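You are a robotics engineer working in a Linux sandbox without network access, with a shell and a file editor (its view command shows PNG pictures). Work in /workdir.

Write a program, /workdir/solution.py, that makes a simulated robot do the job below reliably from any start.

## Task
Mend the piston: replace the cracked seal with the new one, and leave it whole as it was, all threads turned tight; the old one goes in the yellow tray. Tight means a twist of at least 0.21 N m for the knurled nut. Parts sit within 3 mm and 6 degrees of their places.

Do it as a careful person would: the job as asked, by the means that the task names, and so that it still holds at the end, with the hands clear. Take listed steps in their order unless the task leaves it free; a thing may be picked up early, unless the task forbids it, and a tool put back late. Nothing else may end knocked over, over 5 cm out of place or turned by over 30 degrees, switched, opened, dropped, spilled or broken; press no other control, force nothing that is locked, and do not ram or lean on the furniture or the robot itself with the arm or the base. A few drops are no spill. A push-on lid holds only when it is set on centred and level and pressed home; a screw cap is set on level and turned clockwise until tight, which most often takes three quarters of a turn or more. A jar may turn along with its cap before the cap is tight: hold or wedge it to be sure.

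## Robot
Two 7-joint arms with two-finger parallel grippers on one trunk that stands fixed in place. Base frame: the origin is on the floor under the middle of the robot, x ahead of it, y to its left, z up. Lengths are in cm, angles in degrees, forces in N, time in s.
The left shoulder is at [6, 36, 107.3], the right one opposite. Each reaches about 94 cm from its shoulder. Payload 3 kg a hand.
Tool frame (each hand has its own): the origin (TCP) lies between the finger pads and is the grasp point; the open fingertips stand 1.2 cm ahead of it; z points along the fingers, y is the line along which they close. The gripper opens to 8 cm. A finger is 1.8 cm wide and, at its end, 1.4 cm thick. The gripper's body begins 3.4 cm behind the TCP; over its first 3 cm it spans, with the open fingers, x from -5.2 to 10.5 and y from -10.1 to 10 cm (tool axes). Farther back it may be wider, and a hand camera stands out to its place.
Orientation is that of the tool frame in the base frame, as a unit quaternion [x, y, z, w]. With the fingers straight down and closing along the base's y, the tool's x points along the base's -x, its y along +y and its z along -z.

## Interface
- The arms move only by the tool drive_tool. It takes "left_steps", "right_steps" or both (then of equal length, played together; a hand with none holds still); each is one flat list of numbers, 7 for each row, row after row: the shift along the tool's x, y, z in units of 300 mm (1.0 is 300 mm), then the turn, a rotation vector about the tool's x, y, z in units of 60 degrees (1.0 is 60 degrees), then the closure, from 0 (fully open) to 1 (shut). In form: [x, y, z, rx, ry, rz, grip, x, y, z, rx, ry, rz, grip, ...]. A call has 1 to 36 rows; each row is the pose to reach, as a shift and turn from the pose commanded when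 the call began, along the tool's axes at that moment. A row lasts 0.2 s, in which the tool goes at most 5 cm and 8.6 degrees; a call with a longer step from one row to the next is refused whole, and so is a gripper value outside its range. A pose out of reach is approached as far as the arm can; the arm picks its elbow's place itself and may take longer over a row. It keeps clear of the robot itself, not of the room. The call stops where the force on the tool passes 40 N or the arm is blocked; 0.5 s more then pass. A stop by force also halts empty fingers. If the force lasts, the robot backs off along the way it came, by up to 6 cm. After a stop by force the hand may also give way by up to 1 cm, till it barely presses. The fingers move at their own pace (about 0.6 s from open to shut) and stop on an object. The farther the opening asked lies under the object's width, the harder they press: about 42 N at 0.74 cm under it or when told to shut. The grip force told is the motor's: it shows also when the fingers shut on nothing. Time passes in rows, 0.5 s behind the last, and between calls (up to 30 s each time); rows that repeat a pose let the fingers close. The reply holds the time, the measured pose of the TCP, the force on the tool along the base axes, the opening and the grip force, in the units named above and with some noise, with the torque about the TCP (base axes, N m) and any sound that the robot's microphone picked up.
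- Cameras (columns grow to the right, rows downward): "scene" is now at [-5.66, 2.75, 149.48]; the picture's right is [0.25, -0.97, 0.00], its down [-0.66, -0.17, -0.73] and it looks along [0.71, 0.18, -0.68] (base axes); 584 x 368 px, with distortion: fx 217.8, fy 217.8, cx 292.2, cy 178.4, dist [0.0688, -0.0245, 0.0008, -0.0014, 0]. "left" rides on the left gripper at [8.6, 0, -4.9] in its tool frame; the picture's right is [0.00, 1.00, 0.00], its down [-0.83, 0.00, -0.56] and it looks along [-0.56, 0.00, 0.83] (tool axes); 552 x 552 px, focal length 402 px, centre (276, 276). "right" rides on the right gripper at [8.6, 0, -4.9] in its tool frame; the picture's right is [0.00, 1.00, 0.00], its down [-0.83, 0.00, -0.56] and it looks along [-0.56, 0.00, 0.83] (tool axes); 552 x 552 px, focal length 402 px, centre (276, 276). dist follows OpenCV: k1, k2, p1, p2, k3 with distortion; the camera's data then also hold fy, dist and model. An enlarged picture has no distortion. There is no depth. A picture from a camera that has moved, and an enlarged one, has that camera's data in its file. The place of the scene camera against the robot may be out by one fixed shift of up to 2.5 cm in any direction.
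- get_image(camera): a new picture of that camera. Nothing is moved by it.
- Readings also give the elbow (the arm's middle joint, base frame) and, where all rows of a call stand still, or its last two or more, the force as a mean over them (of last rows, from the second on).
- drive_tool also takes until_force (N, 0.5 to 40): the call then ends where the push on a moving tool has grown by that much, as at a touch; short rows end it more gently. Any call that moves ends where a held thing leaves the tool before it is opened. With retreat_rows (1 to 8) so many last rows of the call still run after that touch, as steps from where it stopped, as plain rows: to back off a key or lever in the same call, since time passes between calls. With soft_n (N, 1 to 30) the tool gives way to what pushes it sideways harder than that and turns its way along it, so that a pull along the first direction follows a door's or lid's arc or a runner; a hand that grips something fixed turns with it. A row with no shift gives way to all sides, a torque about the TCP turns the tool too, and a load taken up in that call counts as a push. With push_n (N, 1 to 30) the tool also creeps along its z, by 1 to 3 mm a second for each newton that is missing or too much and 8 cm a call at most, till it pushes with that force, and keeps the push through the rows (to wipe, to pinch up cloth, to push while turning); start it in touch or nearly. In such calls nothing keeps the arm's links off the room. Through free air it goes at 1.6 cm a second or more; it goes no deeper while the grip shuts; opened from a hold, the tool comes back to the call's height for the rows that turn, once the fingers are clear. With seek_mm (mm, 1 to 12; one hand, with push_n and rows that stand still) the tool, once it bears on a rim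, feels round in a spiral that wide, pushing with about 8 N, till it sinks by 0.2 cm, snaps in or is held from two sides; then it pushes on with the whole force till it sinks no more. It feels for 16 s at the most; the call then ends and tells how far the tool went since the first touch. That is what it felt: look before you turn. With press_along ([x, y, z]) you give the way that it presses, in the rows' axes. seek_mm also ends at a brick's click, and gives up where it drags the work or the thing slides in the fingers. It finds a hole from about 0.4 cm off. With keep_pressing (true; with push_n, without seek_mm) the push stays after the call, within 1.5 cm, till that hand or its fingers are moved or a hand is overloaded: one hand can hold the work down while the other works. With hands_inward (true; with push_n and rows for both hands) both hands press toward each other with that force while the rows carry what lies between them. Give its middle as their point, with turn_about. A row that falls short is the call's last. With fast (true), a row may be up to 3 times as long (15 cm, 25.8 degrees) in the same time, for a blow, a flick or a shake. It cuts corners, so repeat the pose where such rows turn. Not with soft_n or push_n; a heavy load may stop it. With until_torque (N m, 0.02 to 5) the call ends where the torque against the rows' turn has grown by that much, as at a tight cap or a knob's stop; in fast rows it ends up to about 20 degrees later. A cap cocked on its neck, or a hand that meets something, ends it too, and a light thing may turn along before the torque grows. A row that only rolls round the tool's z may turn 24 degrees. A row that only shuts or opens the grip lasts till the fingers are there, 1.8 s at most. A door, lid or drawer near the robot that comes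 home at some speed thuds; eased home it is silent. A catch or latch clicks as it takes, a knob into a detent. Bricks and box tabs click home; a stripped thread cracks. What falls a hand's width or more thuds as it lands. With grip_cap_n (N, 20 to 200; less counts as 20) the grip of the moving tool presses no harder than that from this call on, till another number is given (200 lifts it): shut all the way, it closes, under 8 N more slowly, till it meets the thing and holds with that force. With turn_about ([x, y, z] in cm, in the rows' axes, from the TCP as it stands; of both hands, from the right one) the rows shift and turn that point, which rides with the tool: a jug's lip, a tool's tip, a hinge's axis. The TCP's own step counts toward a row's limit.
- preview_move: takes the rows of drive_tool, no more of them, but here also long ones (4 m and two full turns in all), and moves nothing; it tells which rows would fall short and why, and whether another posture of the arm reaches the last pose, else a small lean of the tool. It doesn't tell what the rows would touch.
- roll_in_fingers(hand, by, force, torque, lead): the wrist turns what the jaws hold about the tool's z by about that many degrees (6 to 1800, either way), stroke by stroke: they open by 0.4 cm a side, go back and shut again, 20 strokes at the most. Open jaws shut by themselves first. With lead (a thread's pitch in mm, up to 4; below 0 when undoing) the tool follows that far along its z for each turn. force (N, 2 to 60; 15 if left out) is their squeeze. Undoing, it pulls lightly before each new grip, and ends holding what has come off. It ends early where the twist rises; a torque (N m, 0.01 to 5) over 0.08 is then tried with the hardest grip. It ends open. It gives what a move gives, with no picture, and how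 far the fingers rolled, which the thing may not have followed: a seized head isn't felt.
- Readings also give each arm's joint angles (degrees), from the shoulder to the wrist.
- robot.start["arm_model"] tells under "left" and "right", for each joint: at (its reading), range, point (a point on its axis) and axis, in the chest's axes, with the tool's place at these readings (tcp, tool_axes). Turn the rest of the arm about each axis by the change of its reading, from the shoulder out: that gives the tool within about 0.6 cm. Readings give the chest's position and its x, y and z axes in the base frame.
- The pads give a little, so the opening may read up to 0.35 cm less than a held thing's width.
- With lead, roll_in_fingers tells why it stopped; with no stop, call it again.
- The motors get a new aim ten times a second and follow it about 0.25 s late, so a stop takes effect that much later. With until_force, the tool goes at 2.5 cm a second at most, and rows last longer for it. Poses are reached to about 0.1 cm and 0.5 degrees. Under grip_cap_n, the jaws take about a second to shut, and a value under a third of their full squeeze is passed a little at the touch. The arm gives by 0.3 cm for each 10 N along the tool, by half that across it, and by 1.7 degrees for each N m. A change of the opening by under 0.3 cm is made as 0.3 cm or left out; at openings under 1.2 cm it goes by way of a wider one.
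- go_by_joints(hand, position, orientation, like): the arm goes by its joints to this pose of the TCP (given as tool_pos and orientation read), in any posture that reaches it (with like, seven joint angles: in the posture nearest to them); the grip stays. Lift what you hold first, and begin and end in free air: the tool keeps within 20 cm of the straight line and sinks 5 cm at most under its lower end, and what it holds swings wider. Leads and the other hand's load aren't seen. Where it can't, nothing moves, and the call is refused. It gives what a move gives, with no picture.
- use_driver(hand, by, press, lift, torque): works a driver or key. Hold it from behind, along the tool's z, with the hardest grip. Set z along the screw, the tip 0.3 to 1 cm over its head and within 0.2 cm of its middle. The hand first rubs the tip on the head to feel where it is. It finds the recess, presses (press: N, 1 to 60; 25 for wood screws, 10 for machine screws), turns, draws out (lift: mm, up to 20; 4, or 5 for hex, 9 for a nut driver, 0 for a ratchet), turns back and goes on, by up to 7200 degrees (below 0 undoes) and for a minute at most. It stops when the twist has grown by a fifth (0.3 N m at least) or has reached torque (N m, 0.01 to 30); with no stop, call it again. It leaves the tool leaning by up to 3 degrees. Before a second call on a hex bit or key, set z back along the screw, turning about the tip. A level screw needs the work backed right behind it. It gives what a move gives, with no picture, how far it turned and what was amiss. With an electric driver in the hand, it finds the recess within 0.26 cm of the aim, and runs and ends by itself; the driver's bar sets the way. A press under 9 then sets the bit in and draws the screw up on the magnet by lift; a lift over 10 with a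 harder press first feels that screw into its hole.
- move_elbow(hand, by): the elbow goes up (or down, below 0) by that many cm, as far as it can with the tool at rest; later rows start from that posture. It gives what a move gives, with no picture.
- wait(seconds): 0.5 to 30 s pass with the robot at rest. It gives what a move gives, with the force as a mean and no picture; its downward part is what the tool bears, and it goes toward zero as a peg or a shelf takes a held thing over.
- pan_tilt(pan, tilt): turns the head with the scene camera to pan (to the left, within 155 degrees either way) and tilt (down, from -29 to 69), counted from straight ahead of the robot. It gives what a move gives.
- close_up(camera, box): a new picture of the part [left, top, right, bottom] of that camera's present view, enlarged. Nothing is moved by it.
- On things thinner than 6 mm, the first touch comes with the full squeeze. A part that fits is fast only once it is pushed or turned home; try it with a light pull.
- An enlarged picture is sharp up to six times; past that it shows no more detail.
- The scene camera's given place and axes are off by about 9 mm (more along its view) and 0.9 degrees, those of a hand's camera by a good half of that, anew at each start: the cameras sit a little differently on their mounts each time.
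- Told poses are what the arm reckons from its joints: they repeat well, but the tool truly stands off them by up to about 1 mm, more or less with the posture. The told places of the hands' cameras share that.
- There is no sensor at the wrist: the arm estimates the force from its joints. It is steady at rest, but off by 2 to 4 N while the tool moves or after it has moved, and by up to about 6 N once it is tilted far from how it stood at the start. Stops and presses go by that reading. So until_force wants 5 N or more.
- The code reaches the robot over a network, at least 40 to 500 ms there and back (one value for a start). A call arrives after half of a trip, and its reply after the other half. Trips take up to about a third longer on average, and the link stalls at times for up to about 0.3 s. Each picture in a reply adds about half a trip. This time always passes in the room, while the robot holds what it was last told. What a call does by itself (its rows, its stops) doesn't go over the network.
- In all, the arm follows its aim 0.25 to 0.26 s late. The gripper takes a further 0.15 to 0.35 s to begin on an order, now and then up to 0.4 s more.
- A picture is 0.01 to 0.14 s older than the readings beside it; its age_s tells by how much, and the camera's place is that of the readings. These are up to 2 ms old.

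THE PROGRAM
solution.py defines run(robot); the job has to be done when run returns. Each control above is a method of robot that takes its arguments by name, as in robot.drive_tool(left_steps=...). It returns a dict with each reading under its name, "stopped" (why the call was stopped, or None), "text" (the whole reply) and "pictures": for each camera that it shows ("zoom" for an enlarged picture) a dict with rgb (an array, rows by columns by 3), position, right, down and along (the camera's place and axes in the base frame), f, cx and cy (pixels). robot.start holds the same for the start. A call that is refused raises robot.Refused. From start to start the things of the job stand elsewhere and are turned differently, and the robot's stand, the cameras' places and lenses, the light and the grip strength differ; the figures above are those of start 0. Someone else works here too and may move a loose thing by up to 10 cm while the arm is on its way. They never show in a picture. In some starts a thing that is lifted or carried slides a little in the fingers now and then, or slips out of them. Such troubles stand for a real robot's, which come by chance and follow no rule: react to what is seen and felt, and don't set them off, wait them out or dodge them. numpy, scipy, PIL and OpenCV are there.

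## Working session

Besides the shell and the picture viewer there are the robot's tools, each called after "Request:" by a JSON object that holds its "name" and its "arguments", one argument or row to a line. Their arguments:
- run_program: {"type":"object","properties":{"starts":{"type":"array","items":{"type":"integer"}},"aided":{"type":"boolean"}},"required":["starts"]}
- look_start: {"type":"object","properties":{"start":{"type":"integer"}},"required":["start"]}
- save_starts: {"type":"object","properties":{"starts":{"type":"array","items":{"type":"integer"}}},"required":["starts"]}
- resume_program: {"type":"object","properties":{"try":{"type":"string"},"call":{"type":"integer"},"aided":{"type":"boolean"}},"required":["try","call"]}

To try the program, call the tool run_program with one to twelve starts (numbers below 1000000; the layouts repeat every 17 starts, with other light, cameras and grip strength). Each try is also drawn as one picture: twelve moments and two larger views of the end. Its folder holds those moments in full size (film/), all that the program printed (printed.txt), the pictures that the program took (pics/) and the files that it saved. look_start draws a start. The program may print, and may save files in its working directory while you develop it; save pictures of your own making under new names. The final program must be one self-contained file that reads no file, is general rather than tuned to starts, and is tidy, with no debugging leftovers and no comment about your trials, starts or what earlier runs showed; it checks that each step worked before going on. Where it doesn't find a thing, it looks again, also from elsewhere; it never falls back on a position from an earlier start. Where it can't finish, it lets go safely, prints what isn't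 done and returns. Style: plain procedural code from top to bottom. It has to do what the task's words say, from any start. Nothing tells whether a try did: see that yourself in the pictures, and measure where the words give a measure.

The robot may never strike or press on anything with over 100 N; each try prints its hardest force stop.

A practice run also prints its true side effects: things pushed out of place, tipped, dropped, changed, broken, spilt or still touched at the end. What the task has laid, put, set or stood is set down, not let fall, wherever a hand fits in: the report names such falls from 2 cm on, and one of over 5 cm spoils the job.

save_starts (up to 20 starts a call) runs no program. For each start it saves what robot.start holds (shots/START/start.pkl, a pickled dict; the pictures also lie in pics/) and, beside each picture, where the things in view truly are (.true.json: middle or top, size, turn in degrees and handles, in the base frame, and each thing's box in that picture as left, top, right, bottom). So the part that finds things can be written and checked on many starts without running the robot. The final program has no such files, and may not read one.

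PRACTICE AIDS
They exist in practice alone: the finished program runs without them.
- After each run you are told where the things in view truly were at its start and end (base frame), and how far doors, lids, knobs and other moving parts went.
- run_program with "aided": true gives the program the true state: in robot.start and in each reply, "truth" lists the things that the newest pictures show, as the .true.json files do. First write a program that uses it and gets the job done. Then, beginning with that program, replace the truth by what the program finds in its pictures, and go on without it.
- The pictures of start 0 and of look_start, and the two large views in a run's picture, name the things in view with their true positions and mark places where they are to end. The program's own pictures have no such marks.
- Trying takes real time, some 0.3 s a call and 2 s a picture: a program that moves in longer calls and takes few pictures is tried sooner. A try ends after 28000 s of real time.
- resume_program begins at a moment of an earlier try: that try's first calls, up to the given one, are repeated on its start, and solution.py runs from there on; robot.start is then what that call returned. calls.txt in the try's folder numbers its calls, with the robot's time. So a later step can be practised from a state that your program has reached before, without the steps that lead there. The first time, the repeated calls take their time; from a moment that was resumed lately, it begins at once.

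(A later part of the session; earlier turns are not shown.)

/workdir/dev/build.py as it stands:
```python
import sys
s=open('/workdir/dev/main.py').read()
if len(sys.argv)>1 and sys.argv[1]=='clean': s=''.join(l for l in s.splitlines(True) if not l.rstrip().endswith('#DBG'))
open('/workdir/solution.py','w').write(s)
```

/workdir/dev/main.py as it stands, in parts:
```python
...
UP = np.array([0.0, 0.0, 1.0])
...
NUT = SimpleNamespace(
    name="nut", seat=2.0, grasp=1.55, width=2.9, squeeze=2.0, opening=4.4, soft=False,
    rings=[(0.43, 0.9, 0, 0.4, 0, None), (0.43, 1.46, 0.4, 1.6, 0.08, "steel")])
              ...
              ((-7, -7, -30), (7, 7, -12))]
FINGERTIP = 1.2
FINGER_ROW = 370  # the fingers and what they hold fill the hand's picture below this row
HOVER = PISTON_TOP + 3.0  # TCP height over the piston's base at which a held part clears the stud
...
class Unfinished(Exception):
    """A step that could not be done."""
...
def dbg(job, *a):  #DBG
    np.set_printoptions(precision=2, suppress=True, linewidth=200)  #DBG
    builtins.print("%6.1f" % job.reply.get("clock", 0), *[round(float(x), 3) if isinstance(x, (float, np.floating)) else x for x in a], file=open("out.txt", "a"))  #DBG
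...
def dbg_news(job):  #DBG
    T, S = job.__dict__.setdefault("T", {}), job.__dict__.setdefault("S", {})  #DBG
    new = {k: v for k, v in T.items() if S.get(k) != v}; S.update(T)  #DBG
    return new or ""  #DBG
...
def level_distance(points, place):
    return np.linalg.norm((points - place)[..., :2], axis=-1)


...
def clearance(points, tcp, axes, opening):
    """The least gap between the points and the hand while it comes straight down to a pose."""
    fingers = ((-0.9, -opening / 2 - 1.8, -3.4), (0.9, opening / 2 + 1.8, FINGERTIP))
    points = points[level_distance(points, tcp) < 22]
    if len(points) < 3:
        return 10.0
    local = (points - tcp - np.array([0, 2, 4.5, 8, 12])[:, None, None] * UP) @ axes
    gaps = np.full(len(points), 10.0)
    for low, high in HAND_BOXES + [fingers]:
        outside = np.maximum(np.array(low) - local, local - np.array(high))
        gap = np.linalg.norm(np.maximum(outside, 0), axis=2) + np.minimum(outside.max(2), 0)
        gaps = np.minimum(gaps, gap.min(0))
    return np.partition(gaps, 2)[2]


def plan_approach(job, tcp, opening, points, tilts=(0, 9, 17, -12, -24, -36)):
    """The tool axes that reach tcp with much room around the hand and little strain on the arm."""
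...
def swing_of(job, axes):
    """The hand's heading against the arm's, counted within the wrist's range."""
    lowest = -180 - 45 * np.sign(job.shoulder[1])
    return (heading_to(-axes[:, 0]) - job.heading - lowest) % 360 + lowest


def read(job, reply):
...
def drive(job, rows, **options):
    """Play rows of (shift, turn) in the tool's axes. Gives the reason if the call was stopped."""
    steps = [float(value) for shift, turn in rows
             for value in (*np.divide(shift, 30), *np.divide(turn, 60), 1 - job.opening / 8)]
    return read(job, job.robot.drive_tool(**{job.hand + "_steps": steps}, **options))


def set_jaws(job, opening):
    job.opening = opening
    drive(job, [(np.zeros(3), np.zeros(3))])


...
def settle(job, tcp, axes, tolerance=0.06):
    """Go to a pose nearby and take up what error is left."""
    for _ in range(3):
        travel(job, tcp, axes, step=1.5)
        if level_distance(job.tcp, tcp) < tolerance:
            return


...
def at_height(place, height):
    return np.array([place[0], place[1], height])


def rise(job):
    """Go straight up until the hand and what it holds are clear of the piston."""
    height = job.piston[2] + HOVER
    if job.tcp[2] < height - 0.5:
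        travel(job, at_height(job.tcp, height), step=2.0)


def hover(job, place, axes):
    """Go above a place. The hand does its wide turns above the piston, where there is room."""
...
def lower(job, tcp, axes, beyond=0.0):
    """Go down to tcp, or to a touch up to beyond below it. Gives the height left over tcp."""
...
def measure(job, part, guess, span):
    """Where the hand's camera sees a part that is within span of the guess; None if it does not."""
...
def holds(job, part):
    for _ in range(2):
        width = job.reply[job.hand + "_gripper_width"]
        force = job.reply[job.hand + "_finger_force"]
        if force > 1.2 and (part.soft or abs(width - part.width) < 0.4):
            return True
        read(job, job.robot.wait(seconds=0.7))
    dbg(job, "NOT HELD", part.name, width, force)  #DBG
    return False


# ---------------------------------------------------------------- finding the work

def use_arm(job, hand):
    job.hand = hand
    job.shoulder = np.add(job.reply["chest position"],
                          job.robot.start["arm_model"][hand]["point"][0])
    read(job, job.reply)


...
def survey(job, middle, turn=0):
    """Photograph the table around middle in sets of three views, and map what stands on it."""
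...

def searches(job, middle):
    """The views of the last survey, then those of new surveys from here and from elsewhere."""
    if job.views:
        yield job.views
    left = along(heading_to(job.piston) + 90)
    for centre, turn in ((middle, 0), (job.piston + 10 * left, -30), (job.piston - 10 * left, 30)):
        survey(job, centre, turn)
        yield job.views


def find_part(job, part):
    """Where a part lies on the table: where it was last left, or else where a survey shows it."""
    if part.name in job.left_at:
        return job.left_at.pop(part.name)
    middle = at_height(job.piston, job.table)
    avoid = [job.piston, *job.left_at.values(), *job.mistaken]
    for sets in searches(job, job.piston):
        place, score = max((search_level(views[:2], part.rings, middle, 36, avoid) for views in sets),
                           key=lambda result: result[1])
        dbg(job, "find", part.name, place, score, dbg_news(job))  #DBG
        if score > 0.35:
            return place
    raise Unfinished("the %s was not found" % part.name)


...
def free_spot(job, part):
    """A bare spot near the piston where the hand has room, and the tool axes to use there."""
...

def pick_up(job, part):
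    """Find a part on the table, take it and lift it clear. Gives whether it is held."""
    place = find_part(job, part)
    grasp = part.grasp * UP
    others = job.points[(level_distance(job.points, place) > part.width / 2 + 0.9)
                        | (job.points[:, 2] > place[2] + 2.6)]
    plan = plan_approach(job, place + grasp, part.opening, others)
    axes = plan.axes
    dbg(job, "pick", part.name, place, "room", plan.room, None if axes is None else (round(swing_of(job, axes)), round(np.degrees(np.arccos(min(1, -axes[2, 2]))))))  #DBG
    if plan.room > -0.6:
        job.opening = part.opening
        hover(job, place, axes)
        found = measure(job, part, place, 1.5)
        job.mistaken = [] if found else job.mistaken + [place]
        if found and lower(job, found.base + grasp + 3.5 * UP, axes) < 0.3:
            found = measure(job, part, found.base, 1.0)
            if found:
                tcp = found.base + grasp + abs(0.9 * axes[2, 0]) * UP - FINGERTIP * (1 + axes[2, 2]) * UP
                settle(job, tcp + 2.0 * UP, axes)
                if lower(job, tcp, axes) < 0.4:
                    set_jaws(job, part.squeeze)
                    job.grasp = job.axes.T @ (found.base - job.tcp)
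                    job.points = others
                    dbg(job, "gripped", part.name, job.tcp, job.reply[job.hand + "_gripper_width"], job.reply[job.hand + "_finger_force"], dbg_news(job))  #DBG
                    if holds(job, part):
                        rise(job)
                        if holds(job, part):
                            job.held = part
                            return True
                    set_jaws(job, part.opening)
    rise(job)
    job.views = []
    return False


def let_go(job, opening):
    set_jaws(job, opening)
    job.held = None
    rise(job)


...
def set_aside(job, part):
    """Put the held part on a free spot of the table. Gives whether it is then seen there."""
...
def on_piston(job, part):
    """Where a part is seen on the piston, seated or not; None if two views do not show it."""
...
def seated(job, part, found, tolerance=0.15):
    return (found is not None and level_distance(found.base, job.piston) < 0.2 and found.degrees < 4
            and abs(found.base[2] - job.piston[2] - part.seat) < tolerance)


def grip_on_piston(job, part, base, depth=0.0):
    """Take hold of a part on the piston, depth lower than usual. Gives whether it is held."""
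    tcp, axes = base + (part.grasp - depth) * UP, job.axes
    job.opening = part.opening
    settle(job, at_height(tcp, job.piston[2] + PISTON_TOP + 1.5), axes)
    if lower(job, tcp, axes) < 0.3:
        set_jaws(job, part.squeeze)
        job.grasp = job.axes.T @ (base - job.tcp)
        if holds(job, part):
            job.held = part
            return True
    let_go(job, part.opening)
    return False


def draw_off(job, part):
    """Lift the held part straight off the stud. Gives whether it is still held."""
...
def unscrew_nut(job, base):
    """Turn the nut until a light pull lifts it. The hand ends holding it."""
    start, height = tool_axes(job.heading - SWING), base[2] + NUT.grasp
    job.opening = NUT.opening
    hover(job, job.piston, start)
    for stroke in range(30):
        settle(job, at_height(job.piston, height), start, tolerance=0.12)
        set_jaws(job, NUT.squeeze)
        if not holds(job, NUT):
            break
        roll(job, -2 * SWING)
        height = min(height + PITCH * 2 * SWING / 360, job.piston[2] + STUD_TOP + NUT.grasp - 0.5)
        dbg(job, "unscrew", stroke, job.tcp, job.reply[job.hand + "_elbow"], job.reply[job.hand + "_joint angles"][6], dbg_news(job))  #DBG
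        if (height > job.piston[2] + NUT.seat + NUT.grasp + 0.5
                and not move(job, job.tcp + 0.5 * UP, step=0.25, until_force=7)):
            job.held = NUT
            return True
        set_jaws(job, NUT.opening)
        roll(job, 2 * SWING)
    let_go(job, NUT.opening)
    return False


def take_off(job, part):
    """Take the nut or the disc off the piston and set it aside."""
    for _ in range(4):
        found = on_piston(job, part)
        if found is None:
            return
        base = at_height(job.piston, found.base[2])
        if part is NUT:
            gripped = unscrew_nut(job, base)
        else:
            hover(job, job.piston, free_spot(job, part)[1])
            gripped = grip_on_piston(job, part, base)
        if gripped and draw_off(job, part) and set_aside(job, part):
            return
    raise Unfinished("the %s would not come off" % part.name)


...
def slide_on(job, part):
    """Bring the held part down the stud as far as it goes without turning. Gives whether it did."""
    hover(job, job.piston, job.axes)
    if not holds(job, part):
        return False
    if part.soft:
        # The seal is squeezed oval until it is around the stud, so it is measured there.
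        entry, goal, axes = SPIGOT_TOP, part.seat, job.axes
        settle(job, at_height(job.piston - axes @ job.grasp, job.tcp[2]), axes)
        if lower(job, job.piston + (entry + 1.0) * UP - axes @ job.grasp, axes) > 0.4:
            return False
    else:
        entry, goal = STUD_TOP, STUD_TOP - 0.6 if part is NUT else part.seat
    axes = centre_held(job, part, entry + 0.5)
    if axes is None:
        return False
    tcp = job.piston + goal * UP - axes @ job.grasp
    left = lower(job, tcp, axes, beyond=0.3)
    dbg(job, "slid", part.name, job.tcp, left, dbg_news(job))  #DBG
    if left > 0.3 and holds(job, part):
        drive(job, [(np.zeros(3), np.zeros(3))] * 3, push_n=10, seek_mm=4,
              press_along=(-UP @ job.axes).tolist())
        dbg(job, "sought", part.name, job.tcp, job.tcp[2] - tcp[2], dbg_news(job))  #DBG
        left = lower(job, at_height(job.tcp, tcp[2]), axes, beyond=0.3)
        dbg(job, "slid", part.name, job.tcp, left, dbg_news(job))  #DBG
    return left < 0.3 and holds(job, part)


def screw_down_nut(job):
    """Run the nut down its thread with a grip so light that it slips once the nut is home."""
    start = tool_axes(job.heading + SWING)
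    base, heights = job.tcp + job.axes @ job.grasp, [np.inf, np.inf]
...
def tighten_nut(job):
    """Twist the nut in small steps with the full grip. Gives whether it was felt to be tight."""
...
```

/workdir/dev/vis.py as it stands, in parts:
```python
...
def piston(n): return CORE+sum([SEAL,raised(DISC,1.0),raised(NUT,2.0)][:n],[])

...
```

```bash
cd /workdir; python - <<'EOF'
s=open('dev/main.py').read()
def rep(a,b,n=1):
    global s
    assert s.count(a)==n,(s.count(a),a)
    s=s.replace(a,b)
rep('''    job.opening = opening
    drive(job, [(np.zeros(3), np.zeros(3))])
''','''    job.opening = opening
    return drive(job, [(np.zeros(3), np.zeros(3))])
''')
rep('''    dbg(job, "NOT HELD", part.name, width, force)  #DBG
    return False
''','''    dbg(job, "NOT HELD", part.name, width, force)  #DBG
    return False


def grip(job, part):
    """Shut the jaws on a part, a second time if they are stopped. Gives whether it is held."""
    if set_jaws(job, part.squeeze):
        set_jaws(job, part.opening)
        set_jaws(job, part.squeeze)
    dbg(job, "gripped", part.name, job.tcp, job.reply[job.hand + "_gripper_width"], job.reply[job.hand + "_finger_force"], dbg_news(job))  #DBG
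    return holds(job, part)
''')
a=s.index("def pick_up"); b=s.index("def let_go")
s=s[:a]+'''def reach_for(job, part, place, axes):
    """Bring the open jaws around a part that lies near a place. Gives its base, or None."""
    job.opening = part.opening
    hover(job, place, axes)
    found = measure(job, part, place, 1.5)
    job.mistaken = [] if found else job.mistaken + [place]
    if found is None or lower(job, found.base + (part.grasp + 3.5) * UP, axes) > 0.3:
        return None
    found = measure(job, part, found.base, 1.0)
    if found is None:
        return None
    corner = FINGER_WIDTH / 2 * abs(axes[2, 0]) - FINGERTIP * (1 + axes[2, 2])
    tcp = found.base + (part.grasp + corner) * UP
    settle(job, tcp + 2.0 * UP, axes)
    return found.base if lower(job, tcp, axes) < 0.4 else None


def pick_up(job, part):
    """Find a part on the table, take it and lift it clear. Gives whether it is held."""
    place = find_part(job, part)
    job.points = job.points[(level_distance(job.points, place) > part.width / 2 + 0.9)
                            | (job.points[:, 2] > place[2] + 2.6)]
    plan = plan_approach(job, place + part.grasp * UP, part.opening, job.points)
    dbg(job, "pick", part.name, place, "room", plan.room, None if plan.axes is None else (round(swing_of(job, plan.axes)), round(np.degrees(np.arccos(min(1, -plan.axes[2, 2]))))))  #DBG
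    base = reach_for(job, part, place, plan.axes) if plan.room > -0.6 else None
    if base is not None and grip(job, part):
        job.grasp = job.axes.T @ (base - job.tcp)
        rise(job)
        if holds(job, part):
            job.held = part
            return True
    let_go(job, part.opening)
    job.views = []
    return False


'''+s[b:]
rep("FINGERTIP = 1.2\n","FINGERTIP, FINGER_WIDTH = 1.2, 1.8\n")
rep('''    fingers = ((-0.9, -opening / 2 - 1.8, -3.4), (0.9, opening / 2 + 1.8, FINGERTIP))
''','''    fingers = ((-FINGER_WIDTH / 2, -opening / 2 - 1.8, -3.4),
               (FINGER_WIDTH / 2, opening / 2 + 1.8, FINGERTIP))
''')
rep('''    if lower(job, tcp, axes) < 0.3:
        set_jaws(job, part.squeeze)
        job.grasp = job.axes.T @ (base - job.tcp)
        if holds(job, part):
            job.held = part
            return True
    let_go''','''    if lower(job, tcp, axes) < 0.3 and grip(job, part):
        job.held, job.grasp = part, job.axes.T @ (base - job.tcp)
        return True
    let_go''')
rep('''        set_jaws(job, NUT.squeeze)
        if not holds(job, NUT):
            break
''','''        if not grip(job, NUT):
            break
''')
rep('''            job.held = NUT
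            return True
''','''            job.held, job.grasp = NUT, np.array([0, 0, NUT.grasp])
            return True
''')
rep('''def take_off(job, part):
    """Take the nut or the disc off the piston and set it aside."""
    for _ in range(4):
        found = on_piston(job, part)
        if found is None:
            return
        base = at_height(job.piston, found.base[2])
        if part is NUT:
            gripped = unscrew_nut(job, base)
        else:
            hover(job, job.piston, free_spot(job, part)[1])
            gripped = grip_on_piston(job, part, base)
        if gripped and draw_off(job, part) and set_aside(job, part):
            return
''','''def lift_off(job, part, base):
    """Take a part that is on the piston and lift it clear. Gives whether it is held."""
    gripped = unscrew_nut(job, base) if part is NUT else grip_on_piston(job, part, base)
    return gripped and draw_off(job, part)


def take_off(job, part):
    """Take the nut or the disc off the piston and set it aside."""
    for _ in range(4):
        found = on_piston(job, part)
        if found is None or (lift_off(job, part, found.base) and set_aside(job, part)):
            return
''')
rep('''        left = lower(job, at_height(job.tcp, tcp[2]), axes, beyond=0.3)
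        dbg(job, "slid", part.name, job.tcp, left, dbg_news(job))  #DBG
    return left < 0.3 and holds(job, part)
''','''        left = lower(job, at_height(job.tcp, tcp[2]), axes, beyond=0.3)
        dbg(job, "slid", part.name, job.tcp, left, dbg_news(job))  #DBG
        found = measure(job, part, job.tcp + job.axes @ job.grasp, 0.8)
        if found:
            job.grasp = job.axes.T @ (found.base - job.tcp)
            left = found.base[2] - job.piston[2] - goal
    return left < 0.3 and holds(job, part)
''')
rep('''        if found:
            held = grip_on_piston(job, part, found.base) and draw_off(job, part)
        else:
            held = pick_up(job, part)
        if not held:
            continue
        if slide_on(job, part):
            if part is NUT and screw_down_nut(job) and not tighten_nut(job):
                raise Unfinished("the nut is on, but was not felt to be tight")
            let_go(job, part.opening)
        elif holds(job, part):
            rise(job)
            set_aside(job, part)
        else:
            let_go(job, part.opening)
            job.views = []
        found = on_piston(job, part)
        if seated(job, part, found):
            return
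''','''        if not (lift_off(job, part, found.base) if found else pick_up(job, part)):
            found = found and on_piston(job, part)
            continue
        fast = part is not NUT
        if slide_on(job, part):
            if part is NUT and screw_down_nut(job):
                fast = tighten_nut(job)
            let_go(job, part.opening)
        elif holds(job, part):
            rise(job)
            set_aside(job, part)
        else:
            let_go(job, part.opening)
            job.views = []
        found = on_piston(job, part)
        if fast and seated(job, part, found):
            return
''')
open('dev/main.py','w').write(s)
EOF
python dev/build.py; python -c "import solution"; grep -n "def unscrew_nut" -A24 dev/main.py | head -40
```

```text
938:def unscrew_nut(job, base):
939-    """Turn the nut until a light pull lifts it. The hand ends holding it."""
940-    start, height = tool_axes(job.heading - SWING), base[2] + NUT.grasp
941-    job.opening = NUT.opening
942-    hover(job, job.piston, start)
943-    for stroke in range(30):
944-        settle(job, at_height(job.piston, height), start, tolerance=0.12)
945-        if not grip(job, NUT):
946-            break
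947-        roll(job, -2 * SWING)
948-        height = min(height + PITCH * 2 * SWING / 360, job.piston[2] + STUD_TOP + NUT.grasp - 0.5)
949-        dbg(job, "unscrew", stroke, job.tcp, job.reply[job.hand + "_elbow"], job.reply[job.hand + "_joint angles"][6], dbg_news(job))  #DBG
950-        if (height > job.piston[2] + NUT.seat + NUT.grasp + 0.5
951-                and not move(job, job.tcp + 0.5 * UP, step=0.25, until_force=7)):
952-            job.held, job.grasp = NUT, np.array([0, 0, NUT.grasp])
953-            return True
954-        set_jaws(job, NUT.opening)
955-        roll(job, 2 * SWING)
956-    let_go(job, NUT.opening)
957-    return False
958-
959-
960-def lift_off(job, part, base):
961-    """Take a part that is on the piston and lift it clear. Gives whether it is held."""
962-    gripped = unscrew_nut(job, base) if part is NUT else grip_on_piston(job, part, base)
```

```bash
cd /workdir; python - <<'EOF'
s=open('dev/main.py').read()
def rep(a,b,n=1):
    global s
    assert s.count(a)==n,(s.count(a),a)
    s=s.replace(a,b)
rep('''    avoid = [job.piston, *job.left_at.values(), *job.mistaken]
    for sets in searches(job, job.piston):
''','''    for sets in searches(job):
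        avoid = [job.piston, *job.left_at.values(), *job.mistaken]
''')
rep('''        if score > 0.35:
            return place
    raise''','''        if score > 0.35:
            return place
        job.mistaken = []
    raise''')
s=s.replace("searches(job, job.piston)","searches(job)")
rep("def searches(job, middle):","def searches(job):")
rep("for centre, turn in ((middle, 0), (job.piston + 10 * left, -30), (job.piston - 10 * left, 30)):\n        survey(job, centre, turn)","for aside, turn in ((0, 0), (10, -30), (-10, 30)):\n        survey(job, job.piston + aside * left, turn)")
open('dev/main.py','w').write(s)
EOF
python dev/build.py; python -c "import solution"
```

```text
(no output)
```

Request:
{"name": "run_program", "arguments": {
  "starts": [105,106,107,108,109,110,111,112,113,114,115,116],
  "aided": true
}}

```text
start 105: the program ran to its end; ended at 594 s after 349 calls; force stops 0; side effects: none; picture: runs/019_start105/film.png
truly, at the start (base frame, cm): new seal middle [63.5, -15.9, 74.5], turned 161.0 degrees; brass crown disc middle [70.0, -21.5, 83.1], turned -90.0 degrees; knurled nut middle [70.0, -21.5, 84.4], turned -90.0 degrees; cracked seal middle [70.0, -21.5, 82.1], turned -90.0 degrees; tray top [61.7, -30.4, 74.4], turned -118.0 degrees; yellow tray middle [61.7, -30.4, 75.1], turned -118.0 degrees; brass pommel middle [57.8, 2.0, 74.9], turned -90.0 degrees; walnut tamper grip middle [64.0, 4.0, 75.8], turned -90.0 degrees
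truly, at the end (base frame, cm): new seal middle [70.0, -21.5, 82.1], turned 161.0 degrees; brass crown disc middle [70.0, -21.6, 83.1], turned -76.0 degrees; knurled nut middle [70.0, -21.5, 84.4], turned -83.0 degrees; cracked seal middle [61.7, -30.4, 74.9], turned -90.0 degrees; tray top [61.6, -30.3, 74.4], turned -118.0 degrees; yellow tray middle [61.6, -30.3, 75.1], turned -118.0 degrees; brass pommel middle [57.8, 2.0, 74.9], turned -90.0 degrees; walnut tamper grip middle [64.0, 4.0, 75.8], turned -90.0 degrees; blue levelling collar middle [71.8, 3.0, 74.5], turned -90.0 degrees; leaflet middle [95.9, -24.7, 87.3], turned -110.0 degrees; tamping disc middle [80.5, 3.3, 77.7], turned -90.0 degrees
Done: the piston has its new seal and is tight; the old seal is in the tray.

start 106: the program ran to its end; ended at 596 s after 317 calls; force stops 0; side effects: none; picture: runs/019_start106/film.png
truly, at the start (base frame, cm): new seal middle [81.5, 16.9, 74.5], turned -119.0 degrees; brass crown disc middle [71.8, 27.2, 83.1], turned -45.0 degrees; knurled nut middle [71.8, 27.2, 84.4], turned -45.0 degrees; cracked seal middle [71.8, 27.2, 82.1], turned -45.0 degrees; tray top [66.3, 36.9, 74.4], turned 101.0 degrees; walnut tamper grip middle [49.5, 41.0, 75.8], turned -45.0 degrees; blue levelling collar middle [55.7, 45.8, 74.5], turned -45.0 degrees; brass pommel middle [46.5, 35.2, 74.9], turned -45.0 degrees; tamping disc middle [61.7, 52.2, 77.7], turned -45.0 degrees; yellow tray middle [66.3, 36.9, 75.1], turned 101.0 degrees; red towel middle [34.0, 66.9, 76.2], its own corners [[30.4, 62.5, 74.3], [42.3, 60.3, 75.3], [42.1, 65.5, 74.3], [24.3, 73.6, 74.3]], 22% lying open
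truly, at the end (base frame, cm): new seal middle [71.7, 27.2, 82.1], turned -119.0 degrees; brass crown disc middle [71.8, 27.3, 83.1], turned -53.0 degrees; knurled nut middle [71.8, 27.2, 84.4], turned -48.0 degrees; cracked seal middle [66.3, 36.7, 74.9], turned -45.0 degrees; tray top [66.2, 36.8, 74.4], turned 101.0 degrees; door middle [44.0, -51.1, 99.9], turned to 0.0 degrees (shut 0.0, open 100.0); yellow tray middle [66.2, 36.8, 75.1], turned 101.0 degrees; walnut tamper grip middle [49.5, 41.0, 75.8], turned -45.0 degrees; brass pommel middle [46.5, 35.2, 74.9], turned -45.0 degrees; blue levelling collar middle [55.7, 45.8, 74.5], turned -45.0 degrees; tamping disc middle [61.7, 52.2, 77.7], turned -45.0 degrees; leaflet middle [90.8, 45.4, 87.3], turned -45.0 degrees
truly, parts that move: door turns from 0 (shut) to 100 (open) degrees: 0 at the start, 0 to 0 on the way, 0 at the end
Done: the piston has its new seal and is tight; the old seal is in the tray.

start 107: the program ran to its end; ended at 547 s after 317 calls; force stops 0; side effects: none; picture: runs/019_start107/film.png
truly, at the start (base frame, cm): new seal middle [62.7, -14.7, 74.5], turned 67.0 degrees; brass crown disc middle [70.0, -21.5, 83.1], turned -90.0 degrees; knurled nut middle [70.0, -21.5, 84.4], turned -90.0 degrees; cracked seal middle [70.0, -21.5, 82.1], turned -90.0 degrees; tray top [70.8, -32.2, 74.4], turned -87.0 degrees; brass pommel middle [57.8, 2.0, 74.9], turned -90.0 degrees; walnut tamper grip middle [64.0, 4.0, 75.8], turned -90.0 degrees; blue levelling collar middle [71.8, 3.0, 74.5], turned -90.0 degrees; tamping disc middle [80.5, 3.3, 77.7], turned -90.0 degrees; yellow tray middle [70.8, -32.2, 75.1], turned -87.0 degrees
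truly, at the end (base frame, cm): new seal middle [70.0, -21.5, 82.1], turned 65.0 degrees; brass crown disc middle [70.0, -21.4, 83.1], turned -87.0 degrees; knurled nut middle [70.0, -21.5, 84.4], turned -175.0 degrees; cracked seal middle [70.8, -32.3, 74.9], turned -90.0 degrees; tray top [70.8, -32.2, 74.4], turned -87.0 degrees; yellow tray middle [70.8, -32.2, 75.1], turned -87.0 degrees; leaflet middle [90.8, -22.6, 87.3], turned -86.0 degrees; brass pommel middle [57.8, 2.0, 74.9], turned -90.0 degrees; walnut tamper grip middle [64.0, 4.0, 75.8], turned -90.0 degrees; blue levelling collar middle [71.8, 3.0, 74.5], turned -90.0 degrees; tamping disc middle [80.5, 3.3, 77.7], turned -90.0 degrees
Done: the piston has its new seal and is tight; the old seal is in the tray.

start 108: the program ran to its end; ended at 456 s after 313 calls; force stops 0; side effects: none; picture: runs/019_start108/film.png
truly, at the start (base frame, cm): new seal middle [67.4, 13.9, 74.5], turned -179.0 degrees; brass crown disc middle [75.3, 23.7, 83.1], turned -45.0 degrees; knurled nut middle [75.3, 23.7, 84.4], turned -45.0 degrees; cracked seal middle [75.3, 23.7, 82.1], turned -45.0 degrees; tray top [83.2, 8.7, 74.4], turned -42.0 degrees; walnut tamper grip middle [53.0, 37.5, 75.8], turned -45.0 degrees; brass pommel middle [50.1, 31.7, 74.9], turned -45.0 degrees; blue levelling collar middle [59.3, 42.3, 74.5], turned -45.0 degrees; red towel middle [37.5, 63.4, 76.2], its own corners [[34.0, 59.0, 74.3], [45.9, 56.8, 75.3], [45.7, 62.0, 74.3], [27.9, 70.1, 74.3]], 22% lying open
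truly, at the end (base frame, cm): new seal middle [75.3, 23.7, 82.1], turned -178.0 degrees; brass crown disc middle [75.4, 23.7, 83.1], turned -50.0 degrees; knurled nut middle [75.3, 23.7, 84.4], turned -118.0 degrees; cracked seal middle [83.3, 8.5, 74.9], turned -54.0 degrees; tray top [83.2, 8.7, 74.4], turned -42.0 degrees; walnut tamper grip middle [53.0, 37.5, 75.8], turned -45.0 degrees; brass pommel middle [50.1, 31.7, 74.9], turned -45.0 degrees; door middle [47.5, -54.6, 99.9], turned to 0.0 degrees (shut 0.0, open 100.0); blue levelling collar middle [59.3, 42.3, 74.5], turned -45.0 degrees; tamping disc middle [65.2, 48.6, 77.7], turned -45.0 degrees; leaflet middle [92.4, 33.4, 87.3], turned -31.0 degrees; yellow tray middle [83.2, 8.7, 75.1], turned -42.0 degrees
truly, parts that move: door turns from 0 (shut) to 100 (open) degrees: 0 at the start, 0 to 0 on the way, 0 at the end
Done: the piston has its new seal and is tight; the old seal is in the tray.

start 109: the program ran to its end; ended at 628 s after 388 calls; force stops 0; side effects: none; picture: runs/019_start109/film.png
truly, at the start (base frame, cm): new seal middle [61.4, 27.1, 74.5], turned -4.0 degrees; brass crown disc middle [71.8, 27.2, 83.1], turned -45.0 degrees; knurled nut middle [71.8, 27.2, 84.4], turned -45.0 degrees; cracked seal middle [71.8, 27.2, 82.1], turned -45.0 degrees; tray top [81.5, 20.5, 74.4], turned -54.0 degrees; walnut tamper grip middle [49.5, 41.0, 75.8], turned -45.0 degrees; brass pommel middle [46.5, 35.2, 74.9], turned -45.0 degrees; blue levelling collar middle [55.7, 45.8, 74.5], turned -45.0 degrees; door middle [44.0, -51.1, 99.9], turned to 0.0 degrees (shut 0.0, open 100.0); tamping disc middle [61.7, 52.2, 77.7], turned -45.0 degrees
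truly, at the end (base frame, cm): new seal middle [71.7, 27.2, 82.1], turned -113.0 degrees; brass crown disc middle [71.8, 27.2, 83.1], turned -49.0 degrees; knurled nut middle [71.8, 27.2, 84.4], turned -60.0 degrees; cracked seal middle [81.5, 20.4, 74.9], turned -44.0 degrees; tray top [81.4, 20.4, 74.4], turned -54.0 degrees; door middle [44.0, -51.1, 99.9], turned to 0.0 degrees (shut 0.0, open 100.0); walnut tamper grip middle [49.5, 41.0, 75.8], turned -45.0 degrees; brass pommel middle [46.5, 35.2, 74.9], turned -45.0 degrees; blue levelling collar middle [55.7, 45.8, 74.5], turned -45.0 degrees; tamping disc middle [61.7, 52.2, 77.7], turned -45.0 degrees; yellow tray middle [81.4, 20.4, 75.1], turned -54.0 degrees; leaflet middle [91.4, 47.0, 87.3], turned -36.0 degrees
truly, parts that move: door turns from 0 (shut) to 100 (open) degrees: 0 at the start, 0 to 0 on the way, 0 at the end
Done: the piston has its new seal and is tight; the old seal is in the tray.

start 110: the program ran to its end; ended at 599 s after 383 calls; force stops 0; side effects: none; picture: runs/019_start110/film.png
truly, at the start (base frame, cm): new seal middle [69.2, -11.6, 74.5], turned 179.0 degrees; brass crown disc middle [70.0, -21.5, 83.1], turned -90.0 degrees; knurled nut middle [70.0, -21.5, 84.4], turned -90.0 degrees; cracked seal middle [70.0, -21.5, 82.1], turned -90.0 degrees; tray top [76.7, -36.9, 74.4], turned -113.0 degrees; brass pommel middle [57.8, 2.0, 74.9], turned -90.0 degrees; walnut tamper grip middle [64.0, 4.0, 75.8], turned -90.0 degrees; blue levelling collar middle [71.8, 3.0, 74.5], turned -90.0 degrees
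truly, at the end (base frame, cm): new seal middle [70.0, -21.5, 82.1], turned 180.0 degrees; brass crown disc middle [70.1, -21.5, 83.1], turned -138.0 degrees; knurled nut middle [70.0, -21.5, 84.4], turned -133.0 degrees; cracked seal middle [76.8, -37.0, 74.9], turned -89.0 degrees; tray top [76.7, -36.9, 74.4], turned -113.0 degrees; yellow tray middle [76.7, -36.9, 75.1], turned -113.0 degrees; brass pommel middle [57.8, 2.0, 74.9], turned -90.0 degrees; walnut tamper grip middle [64.0, 4.0, 75.8], turned -90.0 degrees; blue levelling collar middle [71.8, 3.0, 74.5], turned -90.0 degrees; tamping disc middle [80.5, 3.3, 77.7], turned -90.0 degrees
Done: the piston has its new seal and is tight; the old seal is in the tray.

start 111: the program ran to its end; ended at 497 s after 318 calls; force stops 0; side effects: none; picture: runs/019_start111/film.png
truly, at the start (base frame, cm): new seal middle [64.9, 20.9, 74.5], turned 20.0 degrees; brass crown disc middle [71.8, 27.2, 83.1], turned -45.0 degrees; knurled nut middle [71.8, 27.2, 84.4], turned -45.0 degrees; cracked seal middle [71.8, 27.2, 82.1], turned -45.0 degrees; tray top [77.5, 11.1, 74.4], turned -69.0 degrees; walnut tamper grip middle [49.5, 41.0, 75.8], turned -45.0 degrees; brass pommel middle [46.5, 35.2, 74.9], turned -45.0 degrees; blue levelling collar middle [55.7, 45.8, 74.5], turned -45.0 degrees; tamping disc middle [61.7, 52.2, 77.7], turned -45.0 degrees; red towel middle [34.0, 66.9, 76.2], its own corners [[30.4, 62.5, 74.3], [42.3, 60.3, 75.3], [42.1, 65.5, 74.3], [24.3, 73.6, 74.3]], 22% lying open
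truly, at the end (base frame, cm): new seal middle [71.7, 27.2, 82.1], turned 19.0 degrees; brass crown disc middle [71.8, 27.2, 83.1], turned -100.0 degrees; knurled nut middle [71.8, 27.2, 84.4], turned -94.0 degrees; cracked seal middle [77.6, 10.9, 74.9], turned -65.0 degrees; tray top [77.6, 11.2, 74.4], turned -69.0 degrees; door middle [44.0, -51.1, 99.9], turned to 0.0 degrees (shut 0.0, open 100.0); walnut tamper grip middle [49.5, 41.0, 75.8], turned -45.0 degrees; brass pommel middle [46.5, 35.2, 74.9], turned -45.0 degrees; blue levelling collar middle [55.7, 45.8, 74.5], turned -45.0 degrees; tamping disc middle [61.7, 52.2, 77.7], turned -45.0 degrees; leaflet middle [90.7, 36.9, 87.3], turned -53.0 degrees; yellow tray middle [77.6, 11.2, 75.1], turned -69.0 degrees
truly, parts that move: door turns from 0 (shut) to 100 (open) degrees: 0 at the start, 0 to 0 on the way, 0 at the end
Done: the piston has its new seal and is tight; the old seal is in the tray.

start 112: the program ran to its end; ended at 574 s after 347 calls; force stops 0; side effects: none; picture: runs/019_start112/film.png
truly, at the start (base frame, cm): new seal middle [59.0, -19.4, 74.5], turned 169.0 degrees; brass crown disc middle [70.0, -21.5, 83.1], turned -90.0 degrees; knurled nut middle [70.0, -21.5, 84.4], turned -90.0 degrees; cracked seal middle [70.0, -21.5, 82.1], turned -90.0 degrees; tray top [72.5, -32.3, 74.4], turned -87.0 degrees; brass pommel middle [57.8, 2.0, 74.9], turned -90.0 degrees; walnut tamper grip middle [64.0, 4.0, 75.8], turned -90.0 degrees; blue levelling collar middle [71.8, 3.0, 74.5], turned -90.0 degrees
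truly, at the end (base frame, cm): new seal middle [70.0, -21.5, 82.1], turned 169.0 degrees; brass crown disc middle [70.0, -21.6, 83.1], turned -99.0 degrees; knurled nut middle [70.0, -21.5, 84.4], turned -117.0 degrees; cracked seal middle [72.4, -32.3, 74.9], turned -91.0 degrees; tray top [72.4, -32.3, 74.4], turned -87.0 degrees; yellow tray middle [72.4, -32.3, 75.1], turned -87.0 degrees; brass pommel middle [57.8, 2.0, 74.9], turned -90.0 degrees; walnut tamper grip middle [64.0, 4.0, 75.8], turned -90.0 degrees; blue levelling collar middle [71.8, 3.0, 74.5], turned -90.0 degrees; leaflet middle [98.2, -18.8, 87.3], turned -89.0 degrees; tamping disc middle [80.5, 3.3, 77.7], turned -90.0 degrees
Done: the piston has its new seal and is tight; the old seal is in the tray.

start 113: the program ran to its end; ended at 533 s after 317 calls; force stops 0; side effects: none; picture: runs/019_start113/film.png
truly, at the start (base frame, cm): new seal middle [68.7, -5.0, 74.5], turned -156.0 degrees; brass crown disc middle [70.0, -21.5, 83.1], turned -90.0 degrees; knurled nut middle [70.0, -21.5, 84.4], turned -90.0 degrees; cracked seal middle [70.0, -21.5, 82.1], turned -90.0 degrees; tray top [60.7, -33.4, 74.4], turned -84.0 degrees; yellow tray middle [60.7, -33.4, 75.1], turned -84.0 degrees
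truly, at the end (base frame, cm): new seal middle [70.0, -21.5, 82.1], turned -154.0 degrees; brass crown disc middle [70.0, -21.4, 83.1], turned -79.0 degrees; knurled nut middle [70.0, -21.5, 84.4], turned -94.0 degrees; cracked seal middle [60.8, -33.5, 74.9], turned -90.0 degrees; tray top [60.7, -33.4, 74.4], turned -84.0 degrees; yellow tray middle [60.7, -33.4, 75.1], turned -84.0 degrees; leaflet middle [90.4, -25.9, 87.3], turned -108.0 degrees; brass pommel middle [57.8, 2.0, 74.9], turned -90.0 degrees; walnut tamper grip middle [64.0, 4.0, 75.8], turned -90.0 degrees; blue levelling collar middle [71.8, 3.0, 74.5], turned -90.0 degrees; tamping disc middle [80.5, 3.3, 77.7], turned -90.0 degrees
Done: the piston has its new seal and is tight; the old seal is in the tray.

start 114: the program ran to its end; ended at 473 s after 314 calls; force stops 0; side effects: none; picture: runs/019_start114/film.png
truly, at the start (base frame, cm): new seal middle [64.0, 20.6, 74.5], turned -50.0 degrees; brass crown disc middle [68.2, 30.7, 83.1], turned -45.0 degrees; knurled nut middle [68.2, 30.7, 84.4], turned -45.0 degrees; cracked seal middle [68.2, 30.7, 82.1], turned -45.0 degrees; tray top [81.0, 16.0, 74.4], turned -45.0 degrees; walnut tamper grip middle [46.0, 44.5, 75.8], turned -45.0 degrees; brass pommel middle [43.0, 38.7, 74.9], turned -45.0 degrees; blue levelling collar middle [52.2, 49.3, 74.5], turned -45.0 degrees; tamping disc middle [58.1, 55.7, 77.7], turned -45.0 degrees; red towel middle [30.5, 70.4, 76.2], its own corners [[26.9, 66.0, 74.3], [38.8, 63.9, 75.3], [38.6, 69.0, 74.3], [20.8, 77.1, 74.3]], 22% lying open
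truly, at the end (base frame, cm): new seal middle [68.3, 30.8, 82.1], turned -50.0 degrees; brass crown disc middle [68.2, 30.7, 83.1], turned -85.0 degrees; knurled nut middle [68.2, 30.7, 84.4], turned -106.0 degrees; cracked seal middle [81.2, 16.0, 74.9], turned -44.0 degrees; tray top [81.0, 16.0, 74.4], turned -45.0 degrees; door middle [40.4, -47.5, 99.9], turned to 0.0 degrees (shut 0.0, open 100.0); walnut tamper grip middle [46.0, 44.5, 75.8], turned -45.0 degrees; brass pommel middle [43.0, 38.7, 74.9], turned -45.0 degrees; blue levelling collar middle [52.2, 49.3, 74.5], turned -45.0 degrees; tamping disc middle [58.1, 55.7, 77.7], turned -45.0 degrees; yellow tray middle [81.0, 16.0, 75.1], turned -45.0 degrees; leaflet middle [86.0, 52.1, 87.3], turned -41.0 degrees
truly, parts that move: door turns from 0 (shut) to 100 (open) degrees: 0 at the start, 0 to 0 on the way, 0 at the end
Done: the piston has its new seal and is tight; the old seal is in the tray.

start 115: the program ran to its end; ended at 475 s after 319 calls; force stops 0; side effects: none; picture: runs/019_start115/film.png
truly, at the start (base frame, cm): new seal middle [77.1, 33.1, 74.5], turned 149.0 degrees; brass crown disc middle [75.3, 23.7, 83.1], turned -45.0 degrees; knurled nut middle [75.3, 23.7, 84.4], turned -45.0 degrees; cracked seal middle [75.3, 23.7, 82.1], turned -45.0 degrees; tray top [78.1, 9.1, 74.4], turned -44.0 degrees; walnut tamper grip middle [53.0, 37.5, 75.8], turned -45.0 degrees; brass pommel middle [50.1, 31.7, 74.9], turned -45.0 degrees; blue levelling collar middle [59.3, 42.3, 74.5], turned -45.0 degrees; tamping disc middle [65.2, 48.6, 77.7], turned -45.0 degrees; yellow tray middle [78.1, 9.1, 75.1], turned -44.0 degrees; red towel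 middle [37.5, 63.4, 76.2], its own corners [[34.0, 59.0, 74.3], [45.9, 56.8, 75.3], [45.7, 61.9, 74.3], [27.9, 70.1, 74.3]], 22% lying open
truly, at the end (base frame, cm): new seal middle [75.3, 23.7, 82.1], turned 149.0 degrees; brass crown disc middle [75.3, 23.6, 83.1], turned -117.0 degrees; knurled nut middle [75.3, 23.7, 84.4], turned -91.0 degrees; cracked seal middle [78.1, 9.0, 74.9], turned -45.0 degrees; tray top [78.1, 9.1, 74.4], turned -44.0 degrees; walnut tamper grip middle [53.0, 37.5, 75.8], turned -45.0 degrees; brass pommel middle [50.1, 31.7, 74.9], turned -45.0 degrees; door middle [47.5, -54.6, 99.9], turned to 0.0 degrees (shut 0.0, open 100.0); blue levelling collar middle [59.3, 42.3, 74.5], turned -45.0 degrees; yellow tray middle [78.1, 9.1, 75.1], turned -44.0 degrees; tamping disc middle [65.2, 48.6, 77.7], turned -45.0 degrees; leaflet middle [93.7, 37.1, 87.3], turned -45.0 degrees
truly, parts that move: door turns from 0 (shut) to 100 (open) degrees: 0 at the start, 0 to 0 on the way, 0 at the end
Done: the piston has its new seal and is tight; the old seal is in the tray.

start 116: the program ran to its end; ended at 739 s after 581 calls; force stops 0; side effects: none; picture: runs/019_start116/film.png
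truly, at the start (base frame, cm): new seal middle [66.1, 22.7, 74.5], turned 161.0 degrees; brass crown disc middle [75.3, 23.7, 83.1], turned -45.0 degrees; knurled nut middle [75.3, 23.7, 84.4], turned -45.0 degrees; cracked seal middle [75.3, 23.7, 82.1], turned -45.0 degrees; tray top [84.1, 14.2, 74.4], turned 31.0 degrees; walnut tamper grip middle [53.0, 37.5, 75.8], turned -45.0 degrees; brass pommel middle [50.1, 31.7, 74.9], turned -45.0 degrees; blue levelling collar middle [59.3, 42.3, 74.5], turned -45.0 degrees; red towel middle [37.5, 63.4, 76.2], its own corners [[34.0, 59.0, 74.3], [45.9, 56.8, 75.3], [45.7, 62.0, 74.3], [27.9, 70.1, 74.3]], 22% lying open; tamping disc middle [65.2, 48.6, 77.7], turned -45.0 degrees
truly, at the end (base frame, cm): new seal middle [75.3, 23.7, 82.1], turned 161.0 degrees; brass crown disc middle [75.3, 23.6, 83.1], turned -129.0 degrees; knurled nut middle [75.3, 23.7, 84.4], turned 87.0 degrees; cracked seal middle [85.5, 12.4, 74.9], turned -46.0 degrees; tray top [84.1, 14.2, 74.4], turned 31.0 degrees; walnut tamper grip middle [53.0, 37.5, 75.8], turned -45.0 degrees; brass pommel middle [50.1, 31.7, 74.9], turned -45.0 degrees; door middle [47.5, -54.6, 99.9], turned to 0.0 degrees (shut 0.0, open 100.0); blue levelling collar middle [59.3, 42.3, 74.5], turned -45.0 degrees; tamping disc middle [65.2, 48.6, 77.7], turned -45.0 degrees; yellow tray middle [84.1, 14.2, 75.1], turned 31.0 degrees; leaflet middle [96.7, 37.9, 87.3], turned -32.0 degrees
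truly, parts that move: door turns from 0 (shut) to 100 (open) degrees: 0 at the start, 0 to 0 on the way, 0 at the end
Done: the piston has its new seal and is tight; the old seal is in the tray.
```

```bash
cd /workdir; cat > dev/odd.sh <<'EOF'
#!/bin/bash
# odd.sh run : unusual events
for d in runs/$1_start*; do echo "-- $d"; awk '/ survey /{n++; if(n==1) next} /gripped/||/squared/||/ unscrew /||/ screw /||/  cal /{next} /NOT HELD|sought|survey|free False|passed its limit|blocked|Stopped|thud|crack[^e]|sound/ || (/left the tool/ && !/cra/) || (/  fit / && $(NF>0?0:0) ~ / q 0\.([0-2]|3[0-5])/) {print substr($0,1,'${2:-150}')} / tighten /{ if ($2=="tighten") {s=$0; sub(/\[.*\] /,"",s); sub(/\{.*/,"",s); print substr($0,1,170)}}' $d/out.txt; done
EOF
chmod +x dev/odd.sh; dev/odd.sh 019
```

```text
-- runs/019_start105
 332.1   fit 20 crown disc [ 57.98 -10.83  74.25] off [ 0.04  0.03 -0.07] lean 1.862 q 0.0 {'bra': ([59.7, -20.6, 74.5], -75.0, 0)}
 354.0 survey [ 69.95 -21.45  81.64] 1993 307 
 586.3 tighten 0.238 [ 0.18  0.24  0.27  0.29  0.27  0.2   0.1   0.12  0.08  0.    0.   -0.05 -0.05  0.29  0.34  0.29  0.29  0.3   0.41  0.34  0.36] 0.355 {'knu': ([70.0,
-- runs/019_start106
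 586.9 tighten -0.125 [ 0.14  0.07  0.1  -0.01 -0.04  0.26  0.27  0.42  0.53] 0.368 {'knu': ([71.8, 27.2, 84.4], -48.0, 0)}
-- runs/019_start107
 538.9 tighten 0.02 [ 0.21  0.16  0.11  0.13  0.09 -0.05 -0.11  0.01  0.3   0.43  0.55  0.63] 0.477 {'knu': ([70.0, -21.5, 84.4], -175.0, 0)}
-- runs/019_start108
 449.8 tighten 0.077 [-0.04  0.11  0.19  0.21  0.38  0.39  0.58] 0.392 {'knu': ([75.3, 23.7, 84.4], -118.0, 0)}
-- runs/019_start109
 294.4     @ [61.46 27.11 88.16] F [-1.8, -0.9, -2.2] Tz 0.07 w 3.54 0.0 ['heard: thud', 'stopped in row 8 (left hand): the held thing left the tool']
 298.4 NOT HELD new seal 3.54 0.0
 316.3 survey [71.79 27.16 81.66] 1650 214 {'new': ([57.7, 24.7, 74.5], -111.0, 180)}
 341.1     @ [69.1  26.71 88.23] F [-1.4, -0.2, -1.1] Tz -0.03 w 3.54 0.1 ['heard: thud', 'stopped in row 5 (left hand): the held thing left the tool'
 345.2 NOT HELD new seal 3.54 0.0
 348.1 NOT HELD new seal 3.54 0.0
 350.6   fit 19 new seal [71.8  27.12 82.13] off [ 0.02 -0.04 -0.04] lean 1.565 q 0.0 {'new': ([65.3, 26.1, 74.5], -113.0, 180)}
 354.5   fit 20 new seal [71.72 27.16 82.18] off [-0.06 -0.    0.01] lean 1.958 q 0.0 
 372.6 survey [71.79 27.16 81.66] 1675 224 
 620.5 tighten 0.125 [ 0.22  0.22  0.17  0.12  0.18  0.16 -0.21 -0.02  0.02  0.1   0.18  0.16  0.38  0.3   0.59] 0.36 {'knu': ([71.8, 27.2, 84.4], -60.0, 0)}
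-- runs/019_start110
 245.2 NOT HELD old seal 3.56 0.0
 264.5 survey [ 70.06 -21.51  81.62] 1667 215 
 303.8 survey [ 70.06 -21.51  81.62] 1638 211 {'cra': ([70.0, -21.5, 82.1], -89.0, 0)}
 592.0 tighten -0.048 [0.23 0.22 0.21 0.24 0.3  0.31 0.35 0.58] 0.382 {'knu': ([70.0, -21.5, 84.4], -133.0, 0)}
-- runs/019_start111
 211.3     @ [62.78 33.3  85.48] F [0.9, -0.2, 2.6] Tz 0.13 w 3.21 0.1 ['heard: thud', 'stopped in row 6 (left hand): the held thing left the tool'] {
 214.1 NOT HELD crown disc 3.21 0.1
 216.9 NOT HELD crown disc 3.21 0.0
 489.6 tighten 0.13 [0.24 0.17 0.2  0.11 0.08 0.11 0.08 0.02 0.03 0.28 0.33 0.3  0.43 0.34] 0.35 {'knu': ([71.8, 27.2, 84.4], -94.0, 0)}
-- runs/019_start112
 566.5 tighten 0.383 [ 0.23  0.26  0.3   0.19  0.14  0.05 -0.12 -0.01  0.01  0.04  0.02 -0.18 -0.24  0.03  0.31  0.27  0.42  0.23  0.13  0.23  0.31  0.12  0.11 -0.02  0.0
-- runs/019_start113
 525.0 tighten 0.05 [0.09 0.15 0.18 0.19 0.24 0.22 0.3  0.33 0.26 0.41 0.32 0.45] 0.36 {'knu': ([70.0, -21.5, 84.4], -94.0, 0)}
-- runs/019_start114
 466.6 tighten -0.1 [0.18 0.28 0.44 0.47] 0.342 {'knu': ([68.2, 30.7, 84.4], -106.0, 0)}
-- runs/019_start115
 468.2 tighten -0.152 [ 0.14  0.04 -0.01 -0.06 -0.11 -0.05  0.14  0.32  0.3   0.25  0.39  0.42] 0.342 {'knu': ([75.3, 23.7, 84.4], -91.0, 0)}
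-- runs/019_start116
 438.0 tighten -0.055 [ 0.12  0.    0.   -0.12  0.04 -0.12  0.07  0.06 -0.03 -0.03 -0.06  0.04 -0.06 -0.05 -0.07 -0.02  0.04 -0.21 -0.   -0.05  0.03  0.11  0.04  0.1  -0.
 478.1 tighten -0.002 [ 0.08 -0.03  0.07 -0.01 -0.03 -0.18 -0.11  0.04 -0.09 -0.06 -0.02 -0.01  0.02 -0.01 -0.09 -0.08 -0.05  0.09 -0.05 -0.14 -0.02 -0.1   0.02 -0.09 -0.
 518.5 tighten -0.048 [ 0.09 -0.07 -0.    0.03  0.09  0.02  0.03 -0.02  0.06  0.04 -0.01  0.1   0.04 -0.03  0.01 -0.    0.14  0.02 -0.09  0.09  0.11 -0.01 -0.03  0.03  0.
 733.2 tighten -0.088 [ 0.31  0.22  0.26  0.16  0.13  0.01  0.04 -0.01  0.17  0.45  0.48  0.47] 0.39 {'knu': ([75.3, 23.7, 84.4], 87.0, 0)}
```

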